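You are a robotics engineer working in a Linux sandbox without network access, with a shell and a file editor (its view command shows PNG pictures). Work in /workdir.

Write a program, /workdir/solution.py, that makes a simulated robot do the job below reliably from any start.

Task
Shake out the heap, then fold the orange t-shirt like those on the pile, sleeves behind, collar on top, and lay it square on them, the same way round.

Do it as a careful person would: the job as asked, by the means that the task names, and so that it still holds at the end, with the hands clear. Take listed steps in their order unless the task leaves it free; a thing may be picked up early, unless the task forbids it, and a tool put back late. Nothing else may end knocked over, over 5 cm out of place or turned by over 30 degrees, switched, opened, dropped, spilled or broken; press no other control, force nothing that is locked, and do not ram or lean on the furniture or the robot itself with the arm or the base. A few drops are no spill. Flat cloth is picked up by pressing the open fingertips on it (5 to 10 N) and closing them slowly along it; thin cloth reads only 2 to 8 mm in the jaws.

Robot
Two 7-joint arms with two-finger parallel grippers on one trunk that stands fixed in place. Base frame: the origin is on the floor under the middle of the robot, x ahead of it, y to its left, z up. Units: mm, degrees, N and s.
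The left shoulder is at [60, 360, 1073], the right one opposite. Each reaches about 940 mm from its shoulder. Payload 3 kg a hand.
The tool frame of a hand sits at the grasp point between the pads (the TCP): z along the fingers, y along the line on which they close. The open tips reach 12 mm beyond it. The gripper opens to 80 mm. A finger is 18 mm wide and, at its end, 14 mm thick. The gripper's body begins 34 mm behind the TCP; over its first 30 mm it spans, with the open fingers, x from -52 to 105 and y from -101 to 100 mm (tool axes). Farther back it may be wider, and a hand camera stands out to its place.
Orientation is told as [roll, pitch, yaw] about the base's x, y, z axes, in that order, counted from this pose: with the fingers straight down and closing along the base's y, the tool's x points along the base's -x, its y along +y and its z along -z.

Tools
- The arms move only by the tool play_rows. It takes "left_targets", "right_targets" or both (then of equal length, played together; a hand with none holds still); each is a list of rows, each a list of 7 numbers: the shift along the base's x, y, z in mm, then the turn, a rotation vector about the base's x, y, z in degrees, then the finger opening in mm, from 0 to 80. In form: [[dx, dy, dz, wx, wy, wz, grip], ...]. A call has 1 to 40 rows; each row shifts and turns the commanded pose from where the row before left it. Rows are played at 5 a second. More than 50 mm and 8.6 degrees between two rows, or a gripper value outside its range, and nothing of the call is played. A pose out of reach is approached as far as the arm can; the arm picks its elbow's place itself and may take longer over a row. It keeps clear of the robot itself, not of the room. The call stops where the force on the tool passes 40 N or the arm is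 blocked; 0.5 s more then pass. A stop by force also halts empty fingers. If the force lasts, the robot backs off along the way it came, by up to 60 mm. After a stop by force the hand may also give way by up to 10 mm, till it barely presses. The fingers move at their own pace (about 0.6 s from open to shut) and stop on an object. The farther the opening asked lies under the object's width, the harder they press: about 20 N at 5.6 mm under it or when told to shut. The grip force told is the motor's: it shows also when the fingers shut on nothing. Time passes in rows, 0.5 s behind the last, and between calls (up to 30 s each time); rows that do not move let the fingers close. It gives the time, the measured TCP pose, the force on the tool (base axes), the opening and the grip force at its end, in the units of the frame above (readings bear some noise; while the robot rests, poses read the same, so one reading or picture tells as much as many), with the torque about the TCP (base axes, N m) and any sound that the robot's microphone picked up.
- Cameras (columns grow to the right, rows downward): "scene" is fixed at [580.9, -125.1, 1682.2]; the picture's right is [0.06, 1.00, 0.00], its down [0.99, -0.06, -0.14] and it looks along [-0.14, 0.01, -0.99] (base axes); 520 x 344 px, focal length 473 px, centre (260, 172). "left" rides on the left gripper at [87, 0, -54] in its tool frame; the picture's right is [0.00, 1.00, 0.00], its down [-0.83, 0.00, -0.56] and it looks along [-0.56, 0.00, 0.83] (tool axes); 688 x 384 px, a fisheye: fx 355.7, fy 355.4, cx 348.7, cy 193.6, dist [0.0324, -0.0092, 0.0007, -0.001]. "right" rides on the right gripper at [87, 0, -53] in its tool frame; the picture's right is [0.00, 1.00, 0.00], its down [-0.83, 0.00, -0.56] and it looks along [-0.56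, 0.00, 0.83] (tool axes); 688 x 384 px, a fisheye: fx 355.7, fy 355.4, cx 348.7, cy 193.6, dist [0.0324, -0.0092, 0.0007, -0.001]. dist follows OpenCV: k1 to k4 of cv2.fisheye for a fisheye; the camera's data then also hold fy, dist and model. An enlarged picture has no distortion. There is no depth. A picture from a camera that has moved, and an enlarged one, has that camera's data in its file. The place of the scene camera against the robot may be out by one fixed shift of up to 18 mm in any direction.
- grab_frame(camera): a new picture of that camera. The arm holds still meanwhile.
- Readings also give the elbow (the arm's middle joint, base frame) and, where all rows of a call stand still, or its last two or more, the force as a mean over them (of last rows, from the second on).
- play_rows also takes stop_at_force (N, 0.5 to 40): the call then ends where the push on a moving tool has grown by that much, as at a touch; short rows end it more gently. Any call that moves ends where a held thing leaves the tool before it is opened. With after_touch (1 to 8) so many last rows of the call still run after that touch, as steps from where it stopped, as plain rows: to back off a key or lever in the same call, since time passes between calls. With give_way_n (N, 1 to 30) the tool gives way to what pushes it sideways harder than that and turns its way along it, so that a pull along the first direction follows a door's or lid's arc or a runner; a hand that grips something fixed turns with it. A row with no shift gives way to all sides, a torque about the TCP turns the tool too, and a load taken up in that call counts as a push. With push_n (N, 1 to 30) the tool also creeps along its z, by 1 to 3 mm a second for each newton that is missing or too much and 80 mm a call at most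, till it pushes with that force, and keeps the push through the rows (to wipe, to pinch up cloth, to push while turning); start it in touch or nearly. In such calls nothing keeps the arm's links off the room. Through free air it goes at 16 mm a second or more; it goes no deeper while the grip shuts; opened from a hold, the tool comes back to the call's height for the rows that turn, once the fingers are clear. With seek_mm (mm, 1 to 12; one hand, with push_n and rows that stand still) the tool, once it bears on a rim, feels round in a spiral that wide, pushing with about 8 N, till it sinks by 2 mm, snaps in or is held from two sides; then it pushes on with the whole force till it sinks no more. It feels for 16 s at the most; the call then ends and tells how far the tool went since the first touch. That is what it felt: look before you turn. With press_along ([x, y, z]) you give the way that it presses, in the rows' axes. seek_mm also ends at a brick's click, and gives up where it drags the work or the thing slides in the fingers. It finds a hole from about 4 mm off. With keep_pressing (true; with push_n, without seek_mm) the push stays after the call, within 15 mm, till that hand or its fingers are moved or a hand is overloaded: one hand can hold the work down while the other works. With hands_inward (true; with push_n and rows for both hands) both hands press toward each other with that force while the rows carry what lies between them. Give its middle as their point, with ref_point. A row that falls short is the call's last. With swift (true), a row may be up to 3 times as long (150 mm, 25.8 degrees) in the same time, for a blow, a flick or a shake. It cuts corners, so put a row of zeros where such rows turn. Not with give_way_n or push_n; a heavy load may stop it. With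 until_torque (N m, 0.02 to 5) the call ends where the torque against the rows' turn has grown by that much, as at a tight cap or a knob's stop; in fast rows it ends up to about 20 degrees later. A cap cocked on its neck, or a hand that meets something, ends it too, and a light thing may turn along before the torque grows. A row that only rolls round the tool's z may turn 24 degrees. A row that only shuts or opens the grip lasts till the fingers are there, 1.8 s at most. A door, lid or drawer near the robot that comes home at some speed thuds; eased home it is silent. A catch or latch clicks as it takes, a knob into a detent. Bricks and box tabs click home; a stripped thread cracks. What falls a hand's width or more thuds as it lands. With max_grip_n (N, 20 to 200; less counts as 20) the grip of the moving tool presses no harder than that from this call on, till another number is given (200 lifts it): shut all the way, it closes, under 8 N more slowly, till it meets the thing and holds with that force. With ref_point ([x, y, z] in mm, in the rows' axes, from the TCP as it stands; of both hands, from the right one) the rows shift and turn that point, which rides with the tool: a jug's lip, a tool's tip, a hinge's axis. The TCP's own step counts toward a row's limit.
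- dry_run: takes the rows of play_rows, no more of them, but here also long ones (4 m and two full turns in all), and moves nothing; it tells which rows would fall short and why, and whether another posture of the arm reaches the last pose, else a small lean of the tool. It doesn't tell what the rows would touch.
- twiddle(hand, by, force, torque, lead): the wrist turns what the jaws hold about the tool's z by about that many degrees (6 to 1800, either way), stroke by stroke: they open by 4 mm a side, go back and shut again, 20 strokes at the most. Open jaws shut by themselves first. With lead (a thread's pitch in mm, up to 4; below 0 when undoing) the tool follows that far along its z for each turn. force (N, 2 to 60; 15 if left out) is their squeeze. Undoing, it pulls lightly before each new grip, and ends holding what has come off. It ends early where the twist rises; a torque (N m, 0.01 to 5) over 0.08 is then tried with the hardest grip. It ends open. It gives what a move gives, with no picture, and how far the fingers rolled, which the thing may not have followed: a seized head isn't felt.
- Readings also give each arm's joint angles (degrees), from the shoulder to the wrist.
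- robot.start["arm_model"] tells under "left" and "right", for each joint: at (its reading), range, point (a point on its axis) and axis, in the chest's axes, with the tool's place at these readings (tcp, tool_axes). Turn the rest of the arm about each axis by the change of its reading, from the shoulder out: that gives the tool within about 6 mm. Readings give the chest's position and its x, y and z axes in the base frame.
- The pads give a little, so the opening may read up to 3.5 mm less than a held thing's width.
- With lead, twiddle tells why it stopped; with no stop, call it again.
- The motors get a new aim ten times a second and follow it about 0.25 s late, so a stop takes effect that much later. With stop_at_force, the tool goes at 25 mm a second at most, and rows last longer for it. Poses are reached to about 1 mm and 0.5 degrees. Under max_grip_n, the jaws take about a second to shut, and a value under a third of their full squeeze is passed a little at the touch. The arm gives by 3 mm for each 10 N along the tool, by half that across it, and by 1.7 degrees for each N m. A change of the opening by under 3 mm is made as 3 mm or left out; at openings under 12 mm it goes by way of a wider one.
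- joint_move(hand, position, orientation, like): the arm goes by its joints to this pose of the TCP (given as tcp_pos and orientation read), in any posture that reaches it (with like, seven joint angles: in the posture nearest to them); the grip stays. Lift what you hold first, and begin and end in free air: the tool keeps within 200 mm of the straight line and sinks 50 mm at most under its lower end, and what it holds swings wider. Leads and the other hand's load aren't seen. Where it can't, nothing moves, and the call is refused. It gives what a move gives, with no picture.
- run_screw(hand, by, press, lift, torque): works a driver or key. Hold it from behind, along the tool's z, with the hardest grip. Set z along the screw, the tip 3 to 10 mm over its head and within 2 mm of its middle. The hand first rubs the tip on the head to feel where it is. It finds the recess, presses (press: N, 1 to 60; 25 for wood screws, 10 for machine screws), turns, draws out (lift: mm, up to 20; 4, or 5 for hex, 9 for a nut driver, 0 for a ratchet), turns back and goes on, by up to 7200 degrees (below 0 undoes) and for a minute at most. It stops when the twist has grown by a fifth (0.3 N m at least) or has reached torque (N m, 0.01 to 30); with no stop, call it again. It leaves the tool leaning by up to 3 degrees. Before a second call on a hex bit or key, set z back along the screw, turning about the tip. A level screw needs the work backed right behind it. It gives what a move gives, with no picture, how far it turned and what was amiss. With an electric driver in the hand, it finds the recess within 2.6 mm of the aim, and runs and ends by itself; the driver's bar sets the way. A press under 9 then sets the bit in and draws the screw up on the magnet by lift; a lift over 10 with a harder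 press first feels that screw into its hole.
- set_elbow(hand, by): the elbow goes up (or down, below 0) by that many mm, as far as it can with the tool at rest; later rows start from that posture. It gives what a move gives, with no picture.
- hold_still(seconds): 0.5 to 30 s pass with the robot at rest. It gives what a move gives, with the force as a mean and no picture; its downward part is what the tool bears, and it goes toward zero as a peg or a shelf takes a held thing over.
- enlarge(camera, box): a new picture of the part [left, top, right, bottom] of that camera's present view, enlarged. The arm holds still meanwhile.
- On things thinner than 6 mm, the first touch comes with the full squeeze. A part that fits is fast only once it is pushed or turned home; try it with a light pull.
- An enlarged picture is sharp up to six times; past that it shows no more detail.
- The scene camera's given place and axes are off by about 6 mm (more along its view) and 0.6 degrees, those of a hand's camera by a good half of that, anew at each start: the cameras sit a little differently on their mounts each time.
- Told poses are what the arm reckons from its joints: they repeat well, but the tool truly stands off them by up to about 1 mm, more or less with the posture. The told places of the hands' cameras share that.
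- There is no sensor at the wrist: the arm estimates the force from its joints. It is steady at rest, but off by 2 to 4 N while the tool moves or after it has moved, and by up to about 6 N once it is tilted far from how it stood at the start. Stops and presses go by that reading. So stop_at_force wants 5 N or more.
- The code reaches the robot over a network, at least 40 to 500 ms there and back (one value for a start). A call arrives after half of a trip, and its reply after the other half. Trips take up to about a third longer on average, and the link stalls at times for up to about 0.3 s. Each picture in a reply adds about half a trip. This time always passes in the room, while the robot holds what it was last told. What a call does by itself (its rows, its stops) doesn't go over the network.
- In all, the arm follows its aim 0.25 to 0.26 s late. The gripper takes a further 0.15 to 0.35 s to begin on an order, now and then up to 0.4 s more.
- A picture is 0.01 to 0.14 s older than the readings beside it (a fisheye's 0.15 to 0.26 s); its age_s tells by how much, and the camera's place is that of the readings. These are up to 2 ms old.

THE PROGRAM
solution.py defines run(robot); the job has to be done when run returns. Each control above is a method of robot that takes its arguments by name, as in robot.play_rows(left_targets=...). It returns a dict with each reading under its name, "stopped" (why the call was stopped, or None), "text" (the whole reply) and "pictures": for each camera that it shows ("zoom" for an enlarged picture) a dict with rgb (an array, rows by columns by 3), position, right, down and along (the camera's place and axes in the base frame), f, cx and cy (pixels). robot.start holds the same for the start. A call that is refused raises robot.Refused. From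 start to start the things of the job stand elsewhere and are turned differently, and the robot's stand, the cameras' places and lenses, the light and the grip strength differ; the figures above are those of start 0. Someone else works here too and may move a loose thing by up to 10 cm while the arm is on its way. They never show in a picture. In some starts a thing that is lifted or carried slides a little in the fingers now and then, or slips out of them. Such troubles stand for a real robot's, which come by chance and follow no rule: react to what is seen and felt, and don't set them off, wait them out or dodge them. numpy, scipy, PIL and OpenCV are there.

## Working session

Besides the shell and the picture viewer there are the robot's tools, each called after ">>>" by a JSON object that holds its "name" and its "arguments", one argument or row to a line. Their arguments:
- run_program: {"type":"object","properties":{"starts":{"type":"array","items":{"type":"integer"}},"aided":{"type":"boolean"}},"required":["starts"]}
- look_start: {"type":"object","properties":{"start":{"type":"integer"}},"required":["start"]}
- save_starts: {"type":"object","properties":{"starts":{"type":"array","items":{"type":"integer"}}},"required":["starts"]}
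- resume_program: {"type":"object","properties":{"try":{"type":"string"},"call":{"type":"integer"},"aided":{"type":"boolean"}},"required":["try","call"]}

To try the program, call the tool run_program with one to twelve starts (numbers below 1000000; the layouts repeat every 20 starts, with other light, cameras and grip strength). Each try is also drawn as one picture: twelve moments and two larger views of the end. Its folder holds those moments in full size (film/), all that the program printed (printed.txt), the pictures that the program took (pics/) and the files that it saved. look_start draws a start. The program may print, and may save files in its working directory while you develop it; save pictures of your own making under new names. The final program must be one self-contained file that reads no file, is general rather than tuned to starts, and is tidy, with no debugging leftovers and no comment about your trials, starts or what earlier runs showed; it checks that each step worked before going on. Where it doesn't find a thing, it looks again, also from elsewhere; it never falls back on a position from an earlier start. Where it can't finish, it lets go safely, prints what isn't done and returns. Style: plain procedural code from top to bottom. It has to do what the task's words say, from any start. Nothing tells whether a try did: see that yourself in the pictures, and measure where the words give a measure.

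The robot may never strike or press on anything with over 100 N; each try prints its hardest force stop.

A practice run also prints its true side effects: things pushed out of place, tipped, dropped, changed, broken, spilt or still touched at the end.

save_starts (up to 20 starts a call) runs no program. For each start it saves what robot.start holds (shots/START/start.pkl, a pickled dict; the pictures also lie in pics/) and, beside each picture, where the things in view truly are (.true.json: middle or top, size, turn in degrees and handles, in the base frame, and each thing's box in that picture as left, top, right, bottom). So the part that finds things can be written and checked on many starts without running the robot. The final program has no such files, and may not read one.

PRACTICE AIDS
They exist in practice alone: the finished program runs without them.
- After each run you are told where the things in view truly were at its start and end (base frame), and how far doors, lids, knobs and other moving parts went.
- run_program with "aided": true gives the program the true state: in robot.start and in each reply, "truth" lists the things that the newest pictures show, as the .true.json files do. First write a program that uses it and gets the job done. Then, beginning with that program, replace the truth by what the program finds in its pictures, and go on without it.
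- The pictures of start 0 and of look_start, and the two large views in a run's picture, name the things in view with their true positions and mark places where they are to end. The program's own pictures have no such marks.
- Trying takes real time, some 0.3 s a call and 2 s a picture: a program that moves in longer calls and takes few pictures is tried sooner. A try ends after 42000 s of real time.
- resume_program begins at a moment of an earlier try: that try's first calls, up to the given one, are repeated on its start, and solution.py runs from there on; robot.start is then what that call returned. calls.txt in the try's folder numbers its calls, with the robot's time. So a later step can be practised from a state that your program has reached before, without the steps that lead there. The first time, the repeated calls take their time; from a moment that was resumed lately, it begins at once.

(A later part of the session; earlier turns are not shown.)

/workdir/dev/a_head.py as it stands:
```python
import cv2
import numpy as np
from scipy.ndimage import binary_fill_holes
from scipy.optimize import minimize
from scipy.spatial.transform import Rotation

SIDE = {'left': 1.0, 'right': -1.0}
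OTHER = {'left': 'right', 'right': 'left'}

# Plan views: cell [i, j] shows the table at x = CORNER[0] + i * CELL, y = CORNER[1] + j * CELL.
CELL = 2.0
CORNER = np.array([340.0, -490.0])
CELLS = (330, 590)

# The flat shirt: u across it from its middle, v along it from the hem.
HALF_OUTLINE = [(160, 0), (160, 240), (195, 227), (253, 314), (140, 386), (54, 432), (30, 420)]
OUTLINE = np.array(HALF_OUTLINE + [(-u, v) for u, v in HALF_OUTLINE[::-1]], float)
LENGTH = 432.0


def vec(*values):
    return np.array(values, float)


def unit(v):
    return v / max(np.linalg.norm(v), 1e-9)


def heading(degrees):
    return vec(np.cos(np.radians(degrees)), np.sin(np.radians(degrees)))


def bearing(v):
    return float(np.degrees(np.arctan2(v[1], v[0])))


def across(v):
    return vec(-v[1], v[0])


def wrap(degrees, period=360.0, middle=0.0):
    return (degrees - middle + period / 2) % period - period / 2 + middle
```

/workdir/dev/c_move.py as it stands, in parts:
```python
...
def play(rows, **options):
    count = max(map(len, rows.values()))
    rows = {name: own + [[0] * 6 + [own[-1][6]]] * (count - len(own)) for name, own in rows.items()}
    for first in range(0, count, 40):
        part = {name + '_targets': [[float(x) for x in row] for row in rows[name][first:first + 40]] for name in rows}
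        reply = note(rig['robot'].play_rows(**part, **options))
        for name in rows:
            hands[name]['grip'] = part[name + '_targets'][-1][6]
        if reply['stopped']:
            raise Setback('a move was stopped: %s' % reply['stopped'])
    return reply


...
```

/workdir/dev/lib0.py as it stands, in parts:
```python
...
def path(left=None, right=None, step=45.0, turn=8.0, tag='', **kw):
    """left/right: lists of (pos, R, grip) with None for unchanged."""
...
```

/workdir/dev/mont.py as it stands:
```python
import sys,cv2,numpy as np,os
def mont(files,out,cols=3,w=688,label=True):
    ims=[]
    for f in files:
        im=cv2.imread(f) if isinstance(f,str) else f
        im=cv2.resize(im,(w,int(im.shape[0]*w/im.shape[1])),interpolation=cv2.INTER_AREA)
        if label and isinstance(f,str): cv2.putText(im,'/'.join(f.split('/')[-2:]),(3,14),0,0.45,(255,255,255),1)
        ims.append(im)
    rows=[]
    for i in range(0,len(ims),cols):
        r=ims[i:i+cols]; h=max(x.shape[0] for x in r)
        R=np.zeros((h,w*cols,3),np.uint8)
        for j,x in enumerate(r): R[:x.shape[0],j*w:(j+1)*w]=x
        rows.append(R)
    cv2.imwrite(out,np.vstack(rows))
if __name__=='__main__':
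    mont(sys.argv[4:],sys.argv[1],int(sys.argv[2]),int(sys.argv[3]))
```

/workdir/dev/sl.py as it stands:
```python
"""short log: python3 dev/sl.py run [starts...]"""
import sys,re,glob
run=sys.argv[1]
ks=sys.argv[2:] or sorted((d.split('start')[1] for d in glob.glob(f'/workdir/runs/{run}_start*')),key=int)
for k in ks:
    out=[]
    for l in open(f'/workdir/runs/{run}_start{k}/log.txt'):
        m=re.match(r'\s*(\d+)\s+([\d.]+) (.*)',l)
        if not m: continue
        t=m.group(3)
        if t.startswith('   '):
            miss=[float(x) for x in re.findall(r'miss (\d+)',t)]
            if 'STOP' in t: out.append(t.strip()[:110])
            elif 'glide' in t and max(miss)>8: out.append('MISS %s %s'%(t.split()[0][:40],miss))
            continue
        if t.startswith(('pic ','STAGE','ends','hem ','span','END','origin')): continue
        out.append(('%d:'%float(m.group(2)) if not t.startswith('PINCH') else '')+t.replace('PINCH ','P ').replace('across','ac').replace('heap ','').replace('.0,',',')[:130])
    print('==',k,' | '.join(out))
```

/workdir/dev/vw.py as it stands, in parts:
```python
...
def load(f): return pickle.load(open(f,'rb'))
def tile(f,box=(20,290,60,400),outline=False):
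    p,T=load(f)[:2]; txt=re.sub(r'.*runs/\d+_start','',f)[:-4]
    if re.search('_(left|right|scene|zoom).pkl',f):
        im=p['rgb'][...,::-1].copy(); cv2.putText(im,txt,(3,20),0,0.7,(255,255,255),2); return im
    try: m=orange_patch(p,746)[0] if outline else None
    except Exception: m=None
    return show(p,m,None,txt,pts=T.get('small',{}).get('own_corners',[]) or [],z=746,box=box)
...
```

```bash
cd /workdir; python3 dev/sl.py 012 | sed -e 's/a move was stopped: //g' -e 's/ 2[234].0 44.0 7//g' -e 's/pinch_once<pinch</PP</g' -e 's/[0-9]*:print cells /pc/g' -e 's/; the commanded[^|]*//g' -e 's/[0-9]*:variant[^|]*|//' -e 's/[0-9]*:pile[^|]*|//' -e 's/\(0\.[0-9][0-9]\)0/\1/g' -e 's/[0-9]*:line /L/g' -e 's/:lie \[[^]]*\]/:lie/g' -e 's/ | /|/g'| cut -c1-1250
```

```text
== 0   P [r,4.0]|30:rope 278|P [r,2.3]|57:rope 483|P [l,3.1]|83:lie 0.047 [-1]|pc717|P side [l,3.2] [r,3.4]|96:way 1.0 sense -1.0 swing -42.8 span 359|116:lie 0.04 [1,-1]|pc814|L1 [0.40,0.44,0.19,-0.10,0.42]|L-1 [1,2.4,0.68,-0.10,0.31]|P sides [r,0.0] [l,0.0]|P sides 28.0 44.0 11 [r,0.0] [l,2.3]|P sides 36.0 64.0 9 [r,3.4]|174:strip [616,-49.3] -60.4 428 204 fill 0.948|P half 20.0 44.0 7 [l,5.4] [r,3.2]|204:TEXT clock: 204.9 left_tcp_pos: [801.3, 20.4, 1008.6] left_orientation: [14.4, 3.3, -147.7] left_wrist_force: [-3.2, 0.6, -0.3] le|MISS glide<drape<fold_in_half [58.0, 45.0]|236:pile [583,457,771] 40.0|236:result centre=[596,511,786] corners=[[746,510,800],[519,634,742],[453,494,788],[613,369,795]] top_z=815
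== 1   P [r,7.7]|27:rope 389|P [r,2.3]|58:rope 466|P [l,1.6]|83:lie 0.066 [1]|pc0|P side [r,2.1] [l,0.0]|P side 27.0 44.0 11 [l,3.0]|103:way -1.0 sense 1.0 swing 47.4 span 296|120:lie 0.071 [1]|pc0|pc0|P side [r,6.9] [l,3.4]|142:way -1.0 sense 1.0 swing 1.0 span 347|158:lie 0.044 [1]|pc340|L1 [0.39,0.71,0.20,0.06,0.49]|L-1 [1.2,1.4,0.41,-0.10,1.7]|P sides [l,0.0] [r,0.0]|P sides 28.0 44.0 11 [l,0.0] [r,0.0]|P sides 36.0 64.0 9 [l,0.0] [r,0.0]
== 2   P [r,7.3]|28:rope 196|P [r,0.0]|P 26.0 44.0 11 [r,2.9]|66:rope 444|P [l,5.2]|92:lie 0.091 []|P [r,3.6]|123:rope 426|P [r,0.0]|P 26.0 44.0 11 [r,0.0]|P 34.0 64.0 9 [r,3.8]|173:rope 451|P [l,2.9]|198:lie 0.083 [1]|pc622|STOP PP<lay_flat stopped in row 3 (right hand): the force on the tool passed|P side [r,3.1] [l,3.6]|215:way 1.0 sense 1.0 swing 51.0 span 320
== 3   P [r,6.6]|24:rope 298|P [r,7.3]|50:rope 385|P [r,3.6]|75:rope 468|P [l,0.0]|P 26.0 44.0 11 [l,2.6]|107:lie 0.833 [1,-1]|P [r,4.3]|138:rope 477|P [l,4.3]|173:lie 0.086 [1]|pc0|P side [r,4.6] [l,0.0]|P side 27.0 44.0 11 [l,2.6]|192:way -1.0 sense 1.0 swing 44.4 span 328
== 4   P [r,3.2]|29:rope 403|P [r,3.5]|53:rope 419|P [r,1.9]|76:rope 399|P [r,4.2]|97:rope 347|101:SETBACK the shirt does not hang out to its full length|103:TEXT clock: 103.9 left_tcp_pos: [525.2, 69.5, 1371.6] left_orientation: [-0.4, 12.9, 0.1] left_wrist_force: [-1.5, -0.6, -0.5] lef|P [r,3.8]|130:rope 399|P [r,8.3]|160:rope 369|P [r,8.2]|190:rope 374|P [r,4.6]|219:rope 383|P [l,3.4]|250:lie 0.284 []|255:TEXT clock: 255.0 left_tcp_pos: [428.5, 498.9, 1160.4] left_orientation: [0.1, 0.3, 0.3] left_wrist_force: [-1.3, -0.4, -1.5] left
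== 5   P [r,2.2]|28:rope 475|P [l,2.2]|55:lie 0.099 [-1]|pc0|P side [l,1.9] [r,1.6]|75:way -1.0 sense -1.0 swing -45.9 span 340|91:lie 0.09 [-1]|pc729|L1 [1.2,1.4,1.3,0.28,1.4]|L-1 [0.67,1,0.31,0.53,0.18]|pc729|P side [l,3.0] [r,2.7]|107:way 1.0 sense -1.0 swing -5.4 span 333|122:lie 0.035 [1,-1]|pc869|L1 [0.38,0.47,0.23,-0.17,0.44]|L-1 [0.99,2.2,0.39,-0.05,0.32]|P sides [r,0.0] [l,0.0]|STOP PP<fold_sides stopped in row 2 (left hand): the held thing left the too
== 6   P [r,3.9]|25:rope 407|P [r,2.3]|48:rope 490|P [l,3.6]|71:lie 0.079 [1]|pc0|P side [r,3.2] [l,3.0]|86:way -1.0 sense 1.0 swing 44.1 span 313|102:lie 0.185 [-1]|pc294|L1 [1.5,0.58,0.51,0.98,1.7]|L-1 [1.5,1.3,3.1,1.3,0.97]|pc294|P side [r,7.2] [l,0.0]|P side 27.0 44.0 11 [l,2.3]|124:way -1.0 sense 1.0 swing 17.0 span 352|138:lie 0.087 [1]|pc681|L1 [1.5,1.8,0.68,0.57,0.19]|L-1 [1.9,2.1,2.3,-0.68,0.38]|pc681|P side [r,0.0] [l,2.3]|P side 27.0 44.0 11 [r,2.3]|165:way 1.0 sense 1.0 swing -18.8 span 352|181:lie 0.065 [1,-1]|pc766|L1 [1.1,1.1,0.46,-0.19,1.7]|L-1 [0.52,0.99,0.40,0.34,0.59]|P sides [l,3.2] [r,3.5]|213:strip [620,-52.8] 59.7 422 206 fill 0.905|P half 20.0 44.0 7 [l,4.9] [r,3.6]|237:TEXT clock: 237.1 left_tcp_pos: [668.1, -3.7, 1019.6] left_orientation: [-0.2, -6.7, -127.3] left_wrist_force: [-1.7, 0.5, 1.2] le|MISS glide<fold_in_half [35.0, 42.0]|239:TEXT clock: 239.5 left_tcp_pos: [785.6, -32.6, 1011.0] left_orientation: [23.7, 4.3, -141.0] left_wrist_force: [-3.3, 0.1, 0.2] le|MISS glide<drape<fold_in_half [113.0, 75.0]|242:TEXT clock: 242.0 left_tcp_pos: [791.7, -35, 1007.7] left_orientation: [24.8, 5.1, -141.4] left_wrist_force: [-1.4, -0.4, 0.0] lef|MISS glide<drape<fold_in_half [299.0, 313.0]|243:TEXT clock: 243.
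== 7   P [r,3.0]|29:rope 418|P [r,1.9]|54:rope 437|P [l,3.0]|78:lie 0.086 []|P [r,4.6]|110:rope 433|P [r,2.3]|137:rope 449|P [l,3.0]|163:lie 0.074 [1]|pc648|P side [r,2.7] [l,0.0]|P side 27.0 44.0 11 [l,0.0]|P side 35.0 64.0 9 [l,3.8]|206:way 1.0 sense 1.0 swing 36.4 span 321
== 8   P [r,2.2]|28:rope 462|P [l,2.5]|50:lie 0.10 [-1]|pc694|P side [l,3.1] [r,3.1]|62:way 1.0 sense -1.0 swing -40.2 span 350|77:lie 0.058 [1,-1]|pc783|L1 [0.52,0.52,0.40,0.04,0.71]|L-1 [1.1,2.4,1.1,0.02,0.63]|P sides [r,2.0] [l,0.0]|P sides 28.0 44.0 11 [l,0.0]|P sides 36.0 64.0 9 [l,2.8]|137:strip [615,-25.2] -59.0 421 204 fill 0.906|P half 20.0 44.0 7 [l,2.2] [r,3.4]|160:TEXT clock: 160.1 left_tcp_pos: [796.5, -64.1, 1012.7] left_orientation: [21.3, 9.4, -153.2] left_wrist_force: [-0.9, -0.4, -0.1] |MISS glide<drape<fold_in_half [107.0, 117.0]|STOP glide<drape<fold_in_half stopped in row 2 (left hand): the arm was blocked (arm near |165:TEXT clock: 165.1 left_tcp_pos: [796, -64.9, 1093.3] left_orientation: [21.2, 9.3, -153.3] left_wrist_force: [-0.7, 1.2, 0.0] left
== 9   P [r,8.1]|24:rope 392|P [r,4.6]|52:rope 379|P [r,4.3]|84:rope 383|P [r,5.0]|105:rope 400|P [l,6.7]|133:lie 0.784 [1,-1]|STOP PP<shake_out stopped in row 7 (right hand): the force on the tool passe|P [r,4.1]|157:rope 413|P [r,5.2]|180:rope 420|P [r,3.6]|204:rope 457|P [l,3.0]|227:lie 0.068 [1]|pc0|P side [r,2.9] [l,3.6]|238:way -1.0 sense 1.0 swing 39.2 span 331
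== 10   P [r,5.2]|30:rope 386|P [r,3.8]|60:rope 429|P [l,2.0]|88:lie 0.142 [-1]|pc0|P side [l,2.0] [r,0.0]|P side 27.0 44.0 11 [r,0.0]|P side 35.0 64.0 9 [r,3.8]|127:way -1.0 sense -1.0 swing -47.4 span 347|146:lie 0.069 [1,-1]|pc378|L1 [1.2,1.4,0.78,-0.29,1.5]|L-1 [0.65,0.56,0.34,0.79,1.2]|L1 [1.2,1.4,0.78,-0.29,1.5]|L-1 [0.65,0.56,0.34,0.79,1.2]|pc378|P side [l,2.6] [r,2.3]|163:way 1.0 sense -1.0 swing 10.1 span 314|180:lie 0.089 [1,-1]|pc794|L1 [0.75,0.55,0.38,0.90,0.94]|L-1 [1.2,2.5,0.85,-0.04,0.36]|P sides [r,0.0] [l,2.9]|P sides 28.0 44.0 11 [r,2.0]|229:strip [606,-28.2] -62.7 402 212 fill 0.891|P half 20.0 44.0 7 [l,3.2] [r,2.3]|MISS glide<drape<fold_in_half [27.0, 1.0]|260:TEXT clock: 260.6 left_tcp_pos: [885.2, -44.8, 975.5] left_orientation: [39.7, 19.3, -145.1] left_wrist_force: [1.3, -0.2, 0.4] le|MISS glide<drape<fold_in_half [301.0, 292.0]|286:pile [558,379,771] 52.0|286:result centre=[653,448,781] corners=[[744,530,762],[566,558,742],[505,417,791],[786,378,770]] top_z=820
== 11   P [r,2.2]|31:rope 465|P [l,0.0]|P 26.0 44.0 11 [l,0.0]|P 34.0 64.0 9 [l,4.5]|78:lie 0.602 [1,-1]|P [r,6.1]|100:rope 225|P [r,2.7]|121:rope 446|P [l,3.1]|144:lie 0.052 []|148:TEXT clock: 148.6 left_tcp_pos: [429.7, 499.6, 1159.4] left_orientation: [0.3, 0.1, 0.1] left_wrist_force: [-0.6, 1.4, 1.1] left_m
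```

```bash
cd /workdir; BOX=20,290,100,590 python3 dev/vw.py 5 380 '012_start0/*_strip' '012_start0/*_tow' '012_start6/*_strip' '012_start6/*_tow' '012_start10/*_strip' '012_start10/*_tow'
```

```text
(no output)
```

View /tmp/m.png

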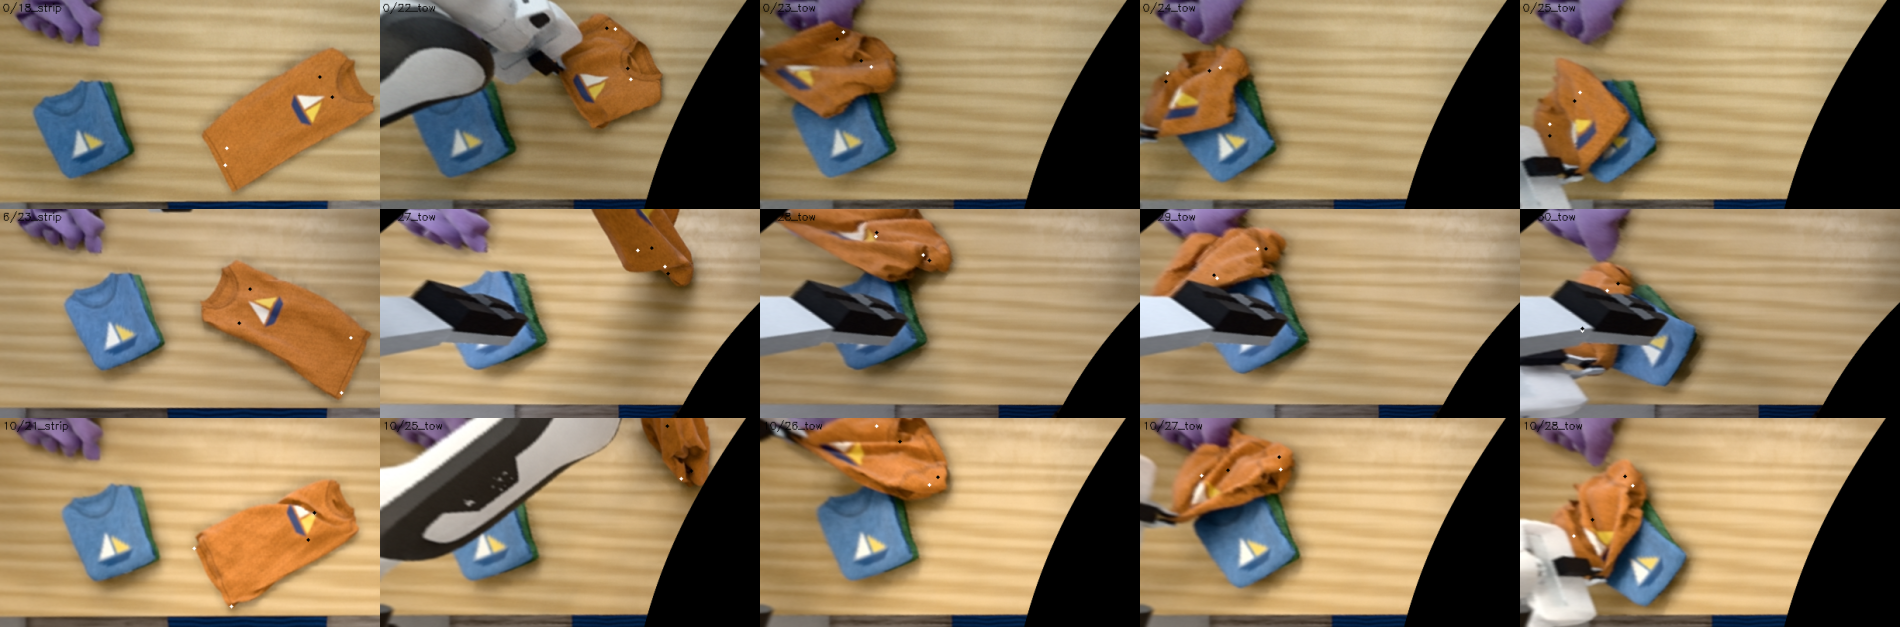

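```bash
cd /workdir; grep -h -A2 "glide<pinch_once" runs/012_start{0,1,5,8}/log.txt | grep "pinch_once<pinch<fold_sides" | cut -c6-230 | sed -e 's/J \[[^]]*\]//g' -e 's/pinch_once<pinch<fold_sides//' | head -30; ls runs/012_start1 | grep pinch | tr '\n' ' '; python3 dev/vw.py 4 450 '012_start1/1[7-9]_pinch' '012_start1/2[0-2]_pinch'; python3 - <<'E'
import sys; sys.path.insert(0,'/workdir/dev')
from vw import *
fs=sorted(glob.glob('/workdir/runs/012_start1/*pinch*.pkl'))[-6:]
ims=[tile(f) for f in fs]
for f in ('012_start6/27_tow','012_start10/25_tow'): ims.append(load('/workdir/runs/'+f+'.pkl')[0]['rgb'][...,::-1].copy())
mont(ims,'/tmp/m.png',4,460)
fs=[f for k in (4,9) for f in sorted(glob.glob(f'/workdir/runs/012_start{k}/*heap.pkl'))[1:9]]
mont([tile(f,box=(20,290,0,340)) for f in fs],'/tmp/m2.png',8,230)
E
```

```text
126.0      R [652,-252,755] miss 11 gap 0.0 F [0,0,1]  L [634,116,755] miss 11 gap 0.0 F [-2,2,5] 
127.9      R [652,-252,772] miss 1 gap 0.0 F [-1,0,-1]  L [634,116,769] miss 4 gap 0.0 F [-1,2,0] 
139.5      R [652,-248,753] miss 11 gap 0.0 F [-3,0,10]  L [635,111,755] miss 10 gap 2.3 F [-2,0,11] 
140.8      R [650,-248,766] miss 6 gap 0.0 F [-1,0,-1]  L [634,111,768] miss 5 gap 2.3 F [-1,1,0] 
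153.2      R [652,-240,753] miss 12 gap 7.9 F [-2,-2,10] 
154.9      R [651,-240,766] miss 5 gap 3.4 F [-1,-2,-2] 
173.1      L [604,136,755] miss 11 gap 0.0 F [-2,0,7]  R [554,-222,755] miss 10 gap 0.0 F [0,-2,7] 
174.3      L [604,136,770] miss 3 gap 0.0 F [-1,0,1]  R [553,-222,769] miss 4 gap 0.0 F [1,0,-1] 
189.8      L [604,132,754] miss 11 gap 0.0 F [-2,-1,11]  R [554,-218,755] miss 10 gap 0.0 F [-1,0,12] 
191.1      L [603,132,768] miss 5 gap 0.0 F [-1,0,1]  R [554,-218,768] miss 5 gap 0.0 F [1,0,1] 
197.3      L [602,124,755] miss 10 gap 0.0 F [-2,0,4]  R [556,-211,755] miss 10 gap 0.0 F [-2,-2,12] 
198.5      L [602,124,771] miss 1 gap 0.0 F [-1,-1,1]  R [555,-211,768] miss 5 gap 0.0 F [1,0,0] 
132.7      R [648,-232,755] miss 11 gap 0.0 F [0,-1,7]  L [662,138,754] miss 12 gap 0.0 F [-1,2,8] 
134.5      R [648,-232,769] miss 4 gap 0.0 F [-1,-3,-3]  L [661,138,768] miss 4 gap 0.0 F [0,1,0] 
149.8      R [649,-227,754] miss 10 gap 1.6 F [-3,-1,11]  L [662,134,754] miss 12 gap 0.0 F [1,-1,11] 
151.0    STOP  a move was stopped: stopped in row 2 (left hand): the held thing left the tool; the commanded pose is now the measured one [r,[648,-228,767]] [l,[661,135,765]]
 94.4      R [657,-249,755] miss 11 gap 2.2 F [-1,0,6]  L [655,113,755] miss 11 gap 0.0 F [0,0,6] 
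 95.6      R [655,-250,768] miss 5 gap 2.0 F [2,0,-2]  L [654,114,769] miss 4 gap 0.0 F [-1,-1,-2] 
106.0      L [656,109,754] miss 12 gap 0.0 F [-2,0,11] 
107.1      L [654,109,765] miss 7 gap 0.0 F [0,-1,-1] 
119.0      L [655,101,755] miss 11 gap 2.8 F [-1,-1,8] 
120.1      L [654,102,768] miss 5 gap 2.8 F [0,0,0] 
03_pinch_right.pkl 05_pinch_right.pkl 07_pinch_left.pkl 09_pinch_right.pkl 10_pinch_left.pkl 11_pinch_left.pkl 13_pinch_right.pkl 14_pinch_left.pkl 16_pinch_left.pkl 17_pinch_right.pkl 18_pinch_left.pkl 19_pinch_right.pkl 20_pinch_left.pkl 21_pinch_right.pkl 
```

View /tmp/m.png

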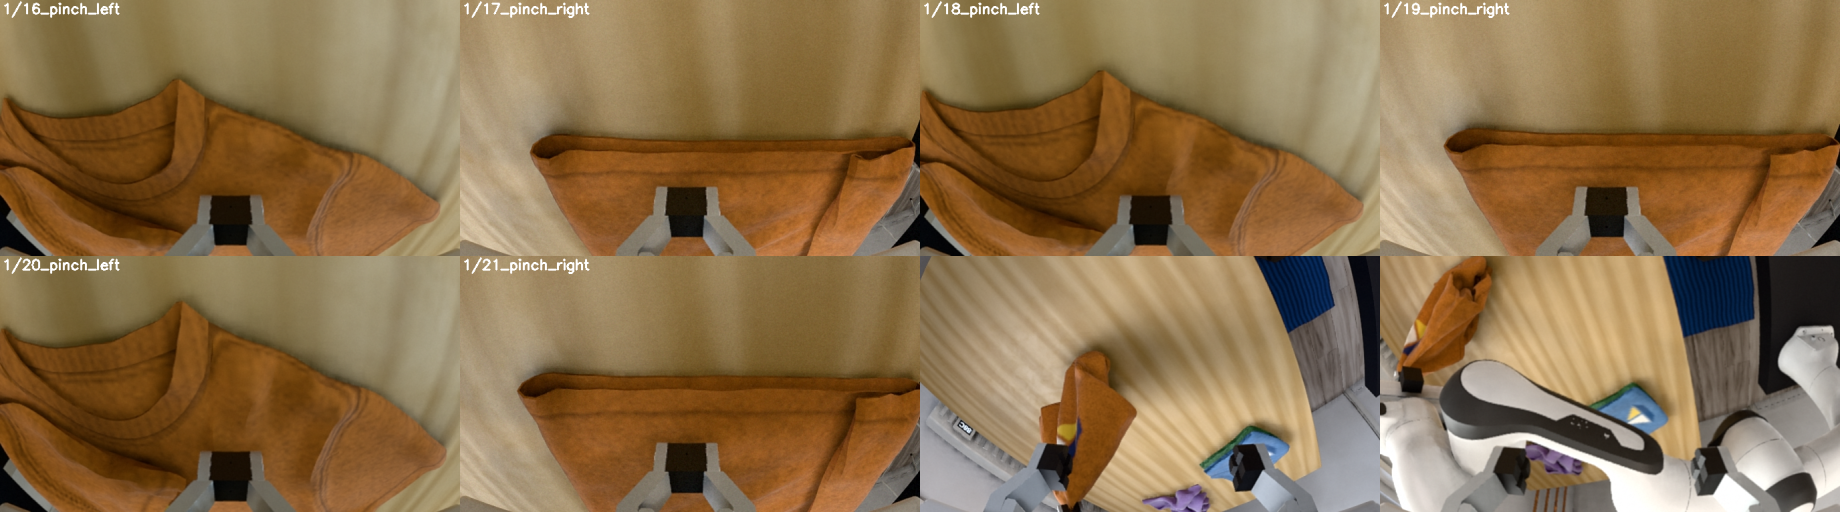

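View /tmp/m2.png

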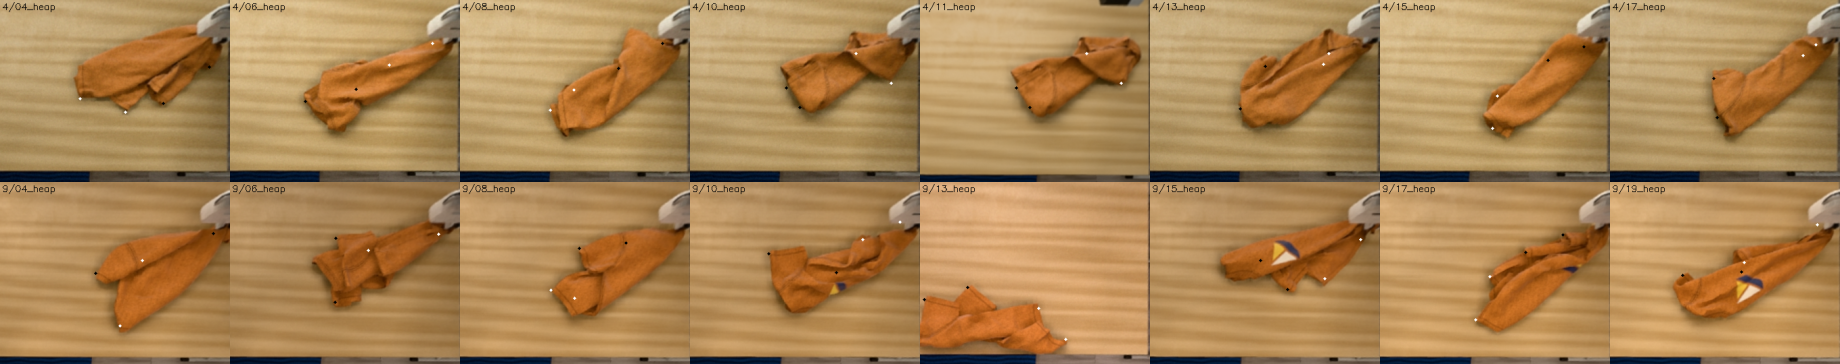

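```bash
cd /workdir; ls; ls dev; wc -l dev/*.py; cat dev/build.sh; cat dev/a_head.py
```

```text
dev
pics
runs
shots
solution.py
start0
a_head.py
b_see.py
build.sh
c_move.py
d_steps.py
e1.py
e2.py
e3.py
e3g.py
e4.py
e5.py
e6.py
e7.py
geo.py
lib0.py
log.py
m4.py
m5.py
m6.py
m7.py
mock.py
mont.py
old
old5
p1.py
p2.py
p3.py
p4.py
sl.py
t1.py
vw.py
z_dev.py
   43 dev/a_head.py
  138 dev/b_see.py
  182 dev/c_move.py
  208 dev/d_steps.py
   21 dev/e1.py
   55 dev/e2.py
  117 dev/e3.py
   25 dev/e3g.py
  105 dev/e4.py
  107 dev/e5.py
  108 dev/e6.py
  109 dev/e7.py
   47 dev/geo.py
  106 dev/lib0.py
    6 dev/log.py
   32 dev/m4.py
   32 dev/m5.py
   30 dev/m6.py
   30 dev/m7.py
   60 dev/mock.py
   17 dev/mont.py
   23 dev/p1.py
   18 dev/p2.py
   25 dev/p3.py
   20 dev/p4.py
   18 dev/sl.py
   25 dev/t1.py
   29 dev/vw.py
   69 dev/z_dev.py
 1805 total
cd /workdir/dev; cat a_head.py b_see.py c_move.py d_steps.py z_dev.py $1 > ../solution.py
import cv2
import numpy as np
from scipy.ndimage import binary_fill_holes
from scipy.optimize import minimize
from scipy.spatial.transform import Rotation

SIDE = {'left': 1.0, 'right': -1.0}
OTHER = {'left': 'right', 'right': 'left'}

# Plan views: cell [i, j] shows the table at x = CORNER[0] + i * CELL, y = CORNER[1] + j * CELL.
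CELL = 2.0
CORNER = np.array([340.0, -490.0])
CELLS = (330, 590)

# The flat shirt: u across it from its middle, v along it from the hem.
HALF_OUTLINE = [(160, 0), (160, 240), (195, 227), (253, 314), (140, 386), (54, 432), (30, 420)]
OUTLINE = np.array(HALF_OUTLINE + [(-u, v) for u, v in HALF_OUTLINE[::-1]], float)
LENGTH = 432.0


def vec(*values):
    return np.array(values, float)


def unit(v):
    return v / max(np.linalg.norm(v), 1e-9)


def heading(degrees):
    return vec(np.cos(np.radians(degrees)), np.sin(np.radians(degrees)))


def bearing(v):
    return float(np.degrees(np.arctan2(v[1], v[0])))


def across(v):
    return vec(-v[1], v[0])


def wrap(degrees, period=360.0, middle=0.0):
    return (degrees - middle + period / 2) % period - period / 2 + middle
```

```bash
cd /workdir; cat dev/b_see.py; cat dev/c_move.py
```

```text
# ---------------------------------------------------------------- seeing

def plan_view(picture, height):
    """The picture as seen from straight above, for things at that height, and which cells it covers."""
    i, j = np.indices(CELLS)
    rays = np.dstack([CORNER[0] + i * CELL, CORNER[1] + j * CELL, np.full(CELLS, height)]) - picture['position']
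    x, y, z = (rays @ np.array(picture[axis]) for axis in ('right', 'down', 'along'))
    if picture.get('model') == 'fisheye':
        radius = np.hypot(x, y) + 1e-9
        angle = np.arctan2(radius, z)
        scale = angle * (1 + sum(k * angle ** (2 * n + 2) for n, k in enumerate(picture['dist']))) / radius
    else:
        scale = 1 / np.maximum(z, 1e-3)
    column = (picture['cx'] + picture['f'] * x * scale).astype(np.float32)
    row = (picture['cy'] + picture.get('fy', picture['f']) * y * scale).astype(np.float32)
    rgb = picture['rgb']
    covered = (z > 0) & (column > 0) & (row > 0) & (column < rgb.shape[1] - 1) & (row < rgb.shape[0] - 1)
    return cv2.remap(rgb, column, row, cv2.INTER_LINEAR).astype(np.float32), covered


def tints(plan, covered):
    """Log ratios red/green and green/blue and log brightness, each counted from the bare wood's."""
    logs = np.log(cv2.GaussianBlur(plan, (0, 0), 0.8) + 6)
    red, yellow, light = logs[..., 0] - logs[..., 1], logs[..., 1] - logs[..., 2], logs[..., 1]
    warm = covered & (red > 0.04) & (yellow > 0.12) & (plan[..., 0] > 70)
    if warm.sum() < 500:
        raise Setback('the table is not in view')
    wood = warm & (red < np.percentile(red[warm], 25) + 0.1)
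    return [(layer - np.median(layer[wood])) * covered for layer in (red, yellow, light)]


def largest_patch(mask):
    mask = cv2.morphologyEx(mask.astype(np.uint8), cv2.MORPH_OPEN, np.ones((3, 3), np.uint8))
    count, labels, stats, _ = cv2.connectedComponentsWithStats(mask)
    if count < 2:
        return np.zeros(mask.shape, bool)
    return binary_fill_holes(labels == 1 + np.argmax(stats[1:, cv2.CC_STAT_AREA]))


def places(mask):
    return np.argwhere(mask) * CELL + CORNER


def orange_patch(picture, height):
    """The shirt's outline, and the cells that have the colours of its print."""
    plan, covered = plan_view(picture, height)
    red, yellow, light = tints(plan, covered)
    return largest_patch((red > 0.15) & (yellow > -0.1) & (plan[..., 0] > 40)), covered & (red < 0.08)


def cut(polygon, normal, offset):
    """The part of the polygon where point @ normal <= offset."""
    depth = polygon @ normal - offset
    kept = []
    for k in range(len(polygon)):
        if (depth[k - 1] < 0) != (depth[k] < 0):
            kept.append(polygon[k] + (polygon[k - 1] - polygon[k]) * depth[k] / (depth[k] - depth[k - 1]))
        if depth[k] < 0:
            kept.append(polygon[k])
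    return np.array(kept).reshape(-1, 2)


def folded(lie, points):
    """Points of the flat shirt after the fold of a lie (x, y, turn, fold direction, fold offset)."""
    normal = heading(lie[3])
    beyond = np.maximum(points @ normal - lie[4], 0)
    return points - np.multiply.outer(2 * beyond - np.minimum(beyond, 8), normal)


def on_table(lie, points):
    along = heading(lie[2])
    return lie[:2] + (folded(lie, np.array(points, float)) - (0, 260)) @ np.array([along, across(along)])


def silhouette(lie):
    canvas = np.zeros(CELLS, np.uint8)
    normal = heading(lie[3])
    for piece in (cut(OUTLINE, normal, lie[4]), cut(OUTLINE, -normal, -lie[4])):
        if len(piece) > 2:
            cells = (on_table(lie, piece) - CORNER) / CELL
            cv2.fillPoly(canvas, [np.int32(cells[:, ::-1] * 16)], 1, shift=4)
    return canvas


def fit_lie(mask, guesses):
    """The lie whose silhouette matches the mask best, and the share of the area that it leaves unmatched."""
    seen = mask.astype(np.uint8)

    def misfit(lie):
        return cv2.countNonZero(cv2.bitwise_xor(silhouette(lie), seen)) / max(mask_area, 1)

    mask_area = cv2.countNonZero(seen)
    results = []
    for lie in sorted(guesses, key=misfit)[:8]:
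        for size in (1.0, 0.4):
            simplex = np.vstack([lie, lie + size * np.diag([20, 20, 6, 6, 20])])
            lie = minimize(misfit, lie, method='Nelder-Mead', options={'initial_simplex': simplex, 'maxfev': 220}).x
        results.append((lie, misfit(lie)))
    return min(results, key=lambda result: result[1])


def lies_around(mask):
    """Lies, flat or folded once, that cover about as much as the mask and have the same middle."""
    middle = places(mask).mean(0)
    folds = [(0, 400)] + [(way, 230 * heading(way)[1] + out) for way in range(0, 360, 15) for out in (10, 45, 80, 120, 160)]
    lies = []
    for way, offset in folds:
        shape = silhouette(vec(670, 100, 0, way, offset)) > 0
        if abs(shape.sum() / mask.sum() - 1.04) < 0.12 or offset == 400:
            u, v = places(shape).mean(0) - (670, 100)
            lies += [vec(*(middle - u * heading(turn) - v * heading(turn + 90)), turn, way, offset) for turn in range(0, 360, 10)]
    return lies


def match_part(mask, lie, side, window):
    """Shifts and turns a flat lie till its outline within the window (u from, u to, v from, v to) follows the mask's.

    Gives that lie and how far the two outlines lie apart on average."""
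    u, v = np.meshgrid(np.arange(window[0], window[1], CELL) * side, np.arange(window[2], window[3], CELL))
    points = np.c_[u.ravel(), v.ravel()]
    shape = np.zeros(u.shape, np.uint8)
    cv2.fillPoly(shape, [np.int32((OUTLINE - window[::2]) / CELL * 16)], 255, shift=4)
    border = np.count_nonzero(cv2.Canny(shape, 50, 100))
    pivot, seen = points.mean(0), mask.astype(np.float32)

    def moved(change):
        turned = vec(0, 0, lie[2] + change[2], 0, 400)
        return vec(*(on_table(flat, pivot) + change[:2] - on_table(turned, pivot)), *turned[2:])

    def apart(change):
        cells = ((on_table(moved(change), points) - CORNER) / CELL).astype(np.float32).reshape(*u.shape, 2)
        return np.abs(cv2.remap(seen, cells[..., 1], cells[..., 0], cv2.INTER_LINEAR) - shape / 255).sum() * CELL / border

    flat = vec(*lie[:3], 0, 400)
    simplex = np.vstack([np.zeros(3), np.diag([12, 12, 5])])
    best = minimize(apart, np.zeros(3), method='Nelder-Mead', options={'initial_simplex': simplex, 'xatol': 0.3, 'fatol': 0.02})
    return moved(best.x), best.fun

# ---------------------------------------------------------------- moving

class Setback(Exception):
    """A step did not work; the text says which."""


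rig = {}
hands = {'left': {'nod': 0.0}, 'right': {'nod': 0.0}}
TIP = 12.0
SWIFT = 90.0


def tool(pose):
    """The rotation of a pose (x, y, z, yaw, lean x, lean y): fingers down, turned by yaw, tips leaning that way."""
    return Rotation.from_rotvec([pose[5], -pose[4], 0], degrees=True) * Rotation.from_euler('z', pose[3], degrees=True)


def from_shoulder(name, pos):
    return pos[:3] - vec(60, SIDE[name] * 360, 1073)


def note(reply):
    for name, hand in hands.items():
        if name + '_tcp_pos' in reply:
            pos = np.array(reply[name + '_tcp_pos'], float)
            turn = Rotation.from_euler('xyz', reply[name + '_orientation'], degrees=True)
            fingers = turn.apply([0, 0, -1])
            lean = unit(fingers[:2]) * np.degrees(np.arccos(min(-fingers[2], 1)))
            yaw = bearing((tool(vec(0, 0, 0, 0, *lean)).inv() * turn).apply([1, 0, 0]))
            hand['pose'] = vec(*pos, wrap(yaw, 360, bearing(from_shoulder(name, pos)) - SIDE[name] * 45), *lean)
            hand['gap'] = reply[name + '_finger_gap']
    return reply


def lean_for(name, pos):
    """The lean that the tool needs for the arm to reach pos with ease."""
    out = from_shoulder(name, pos)
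    lean = np.radians(np.arange(0, 51))
    lean = lean[pos[2] + 34 * np.cos(lean) - 108 * np.sin(lean) > rig['table'] + 5]
    stretch = np.hypot(np.hypot(out[0], out[1]) - 207 * np.sin(lean) - 88 * np.cos(lean), out[2] + 207 * np.cos(lean) - 88 * np.sin(lean))
    return np.argmax(stretch <= max(stretch.min(), 698)) * unit(out[:2])


def at(name, spot, height, yaw=None, grip=None):
    """A waypoint (pose, grip) with the fingertips at that height over a spot of the table."""
    pos = vec(spot[0], spot[1], rig['table'] + TIP + height)
    yaw = yaw_of(name) if yaw is None else yaw
    return vec(*pos, yaw, *(lean_for(name, pos) + hands[name]['nod'] * heading(yaw))), grip


def play(rows, **options):
    count = max(map(len, rows.values()))
    rows = {name: own + [[0] * 6 + [own[-1][6]]] * (count - len(own)) for name, own in rows.items()}
    for first in range(0, count, 40):
        part = {name + '_targets': [[float(x) for x in row] for row in rows[name][first:first + 40]] for name in rows}
        reply = note(rig['robot'].play_rows(**part, **options))
        for name in rows:
            hands[name]['grip'] = part[name + '_targets'][-1][6]
        if reply['stopped']:
            raise Setback('a move was stopped: %s' % reply['stopped'])
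    return reply


def rows_along(poses, grip):
    return [[*(b - a)[:3], *(tool(b) * tool(a).inv()).as_rotvec(degrees=True), grip] for a, b in zip(poses, poses[1:])]


def glide(*stops, step=48.0, **options):
    """Goes through the stops in straight lines. A stop gives each moving hand its waypoint."""
    now = {name: (hand['pose'], hand['grip']) for name, hand in hands.items() if any(name in stop for stop in stops)}
    rows = {name: [] for name in now}
    swift = step > 50
    for stop in stops:
        moves = [stop[name][0] - now[name][0] for name in stop]
        count = int(max(max(np.linalg.norm(m[:3]) / step, np.linalg.norm(m[3:]) / (14 if swift else 7.6)) for m in moves)) + 1
        for name in now:
            pose, grip = stop.get(name, now[name])
            grip = now[name][1] if grip is None else grip
            rows[name] += rows_along(np.linspace(now[name][0], pose, count + 1), grip) + [[0] * 6 + [grip]] * swift
            now[name] = pose, grip
    return play(rows, **options, **({'swift': True} if swift else {}))


def spot_of(name):
    return hands[name]['pose'][:2]


def yaw_of(name):
    return hands[name]['pose'][3]


def raised(name, by):
    return hands[name]['pose'] + (0, 0, by, 0, 0, 0), None


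def parked(name):
    return at(name, (430, SIDE[name] * 500), 330, yaw=0.0, grip=80.0)


def viewpoint(name):
    return vec(525, SIDE[name] * 70, rig['table'] + 560, 0, -13, 0), 80.0


def picture_from(name):
    return note(rig['robot'].grab_frame(camera=name))['pictures'][name]


def outline_from(name, height):
    mask, rig['pale'] = orange_patch(picture_from(name), rig['table'] + height)
    if mask.sum() * CELL ** 2 < 12000:
        raise Setback('the orange shirt is not in view')
    return mask


def look(height=6.0):
    """The shirt's outline from above, seen by the right hand while the left is out of the way."""
    glide({'right': viewpoint('right'), 'left': parked('left')}, step=SWIFT)
    rig['robot'].hold_still(seconds=0.5)
    return outline_from('right', height)


def touch_down(name, spot, yaw, gap):
    """Waypoints above a spot and just over the cloth there, with both fingertips as level as the reach allows."""
    pose = at(name, spot, 15, yaw)[0]
    needed = np.linalg.norm(pose[4:])
    if needed and not hands[name]['nod']:
        outward = pose[4:] / needed
        sideways = heading(wrap(yaw, 180, bearing(outward)))
        level = sideways * min(needed / max(sideways @ outward, 0.1), 14)
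        pose[4:] = level + max(needed - level @ outward, 0) * outward
    return (pose + (0, 0, 100, 0, 0, 0), gap), (pose, gap)


def pinch_once(grasps, inset, gap, yaws, force, meanwhile={}, turn=0):
    above, down = dict(meanwhile), {}
    for name, (tip, inward) in grasps.items():
        above[name], down[name] = touch_down(name, tip + inset * inward, wrap(bearing(inward) + turn, 180, yaws[name]), gap)
        hands[name]['depth'] = inset
    if any(np.linalg.norm(above[name][0][:2] - spot_of(name)) > 40 for name in above):
        glide(above, step=48 if hands['left']['nod'] else SWIFT)
    glide(down)
    openings = np.r_[np.linspace(gap, 0, int(gap / DEV['close']) + 1), 0, 0]
    try:
        play({name: [[0, 0, 0, 0, 0, 0, g] for g in openings] for name in grasps}, push_n=force)
    except Setback:
        play({name: [[0] * 7] * 2 for name in grasps})
    play({name: [[0, 0, 8, 0, 0, 0, 0], [0, 0, 10, 0, 0, 0, 0]] for name in grasps})
    log('PINCH', DEV['tag'], inset, gap, force, *[(name[0], hands[name]['gap']) for name in grasps])
    peek('pinch', list(grasps))


def pinch(grasps, swing=0.0, yaws=None, meanwhile={}, inset=22.0, gap=44.0, turn=0):
    """Picks up cloth. A grasp is (tip, inward): a point of the outline and the way into the cloth from it."""
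    if len(grasps) == 2 and not yaws and np.linalg.norm(grasps['left'][0] - grasps['right'][0]) < 280:
        raise Setback('there is no room for both hands')
    yaws = yaws or {name: -SIDE[name] * 50 - swing / 2 for name in grasps}
    pinch_once(grasps, inset, gap, yaws, 7, meanwhile, turn)
    for deeper, wider, force in ((4, 0, 11), (12, 20, 9)):
        missed = {name: grasps[name] for name in grasps if hands[name]['gap'] < 0.8}
        if missed:
            play({name: [[0, 0, 5, 0, 0, 0, gap + wider]] * 3 for name in missed})
            pinch_once(missed, inset + deeper, gap + wider, yaws, force, {}, turn)
    check_hold(grasps)


def check_hold(names):
    for name in names:
        if hands[name]['gap'] < 0.8:
            raise Setback('the %s hand holds no cloth' % name)


def let_go(names, gap=40.0):
    """Opens the hands and lifts them off."""
    play({name: [[0, 0, up, 0, 0, 0, gap] for up in (0, 10, 25, 45, 45)] for name in names})


def shake(names):
    down_and_up = [[35, 0, -60, 0, 0, 0, 0], [-35, 0, 60, 0, 0, 0, 0]]
    play({name: down_and_up * 2 + [[0] * 7] * 3 for name in names}, swift=True)
    check_hold(names)
```

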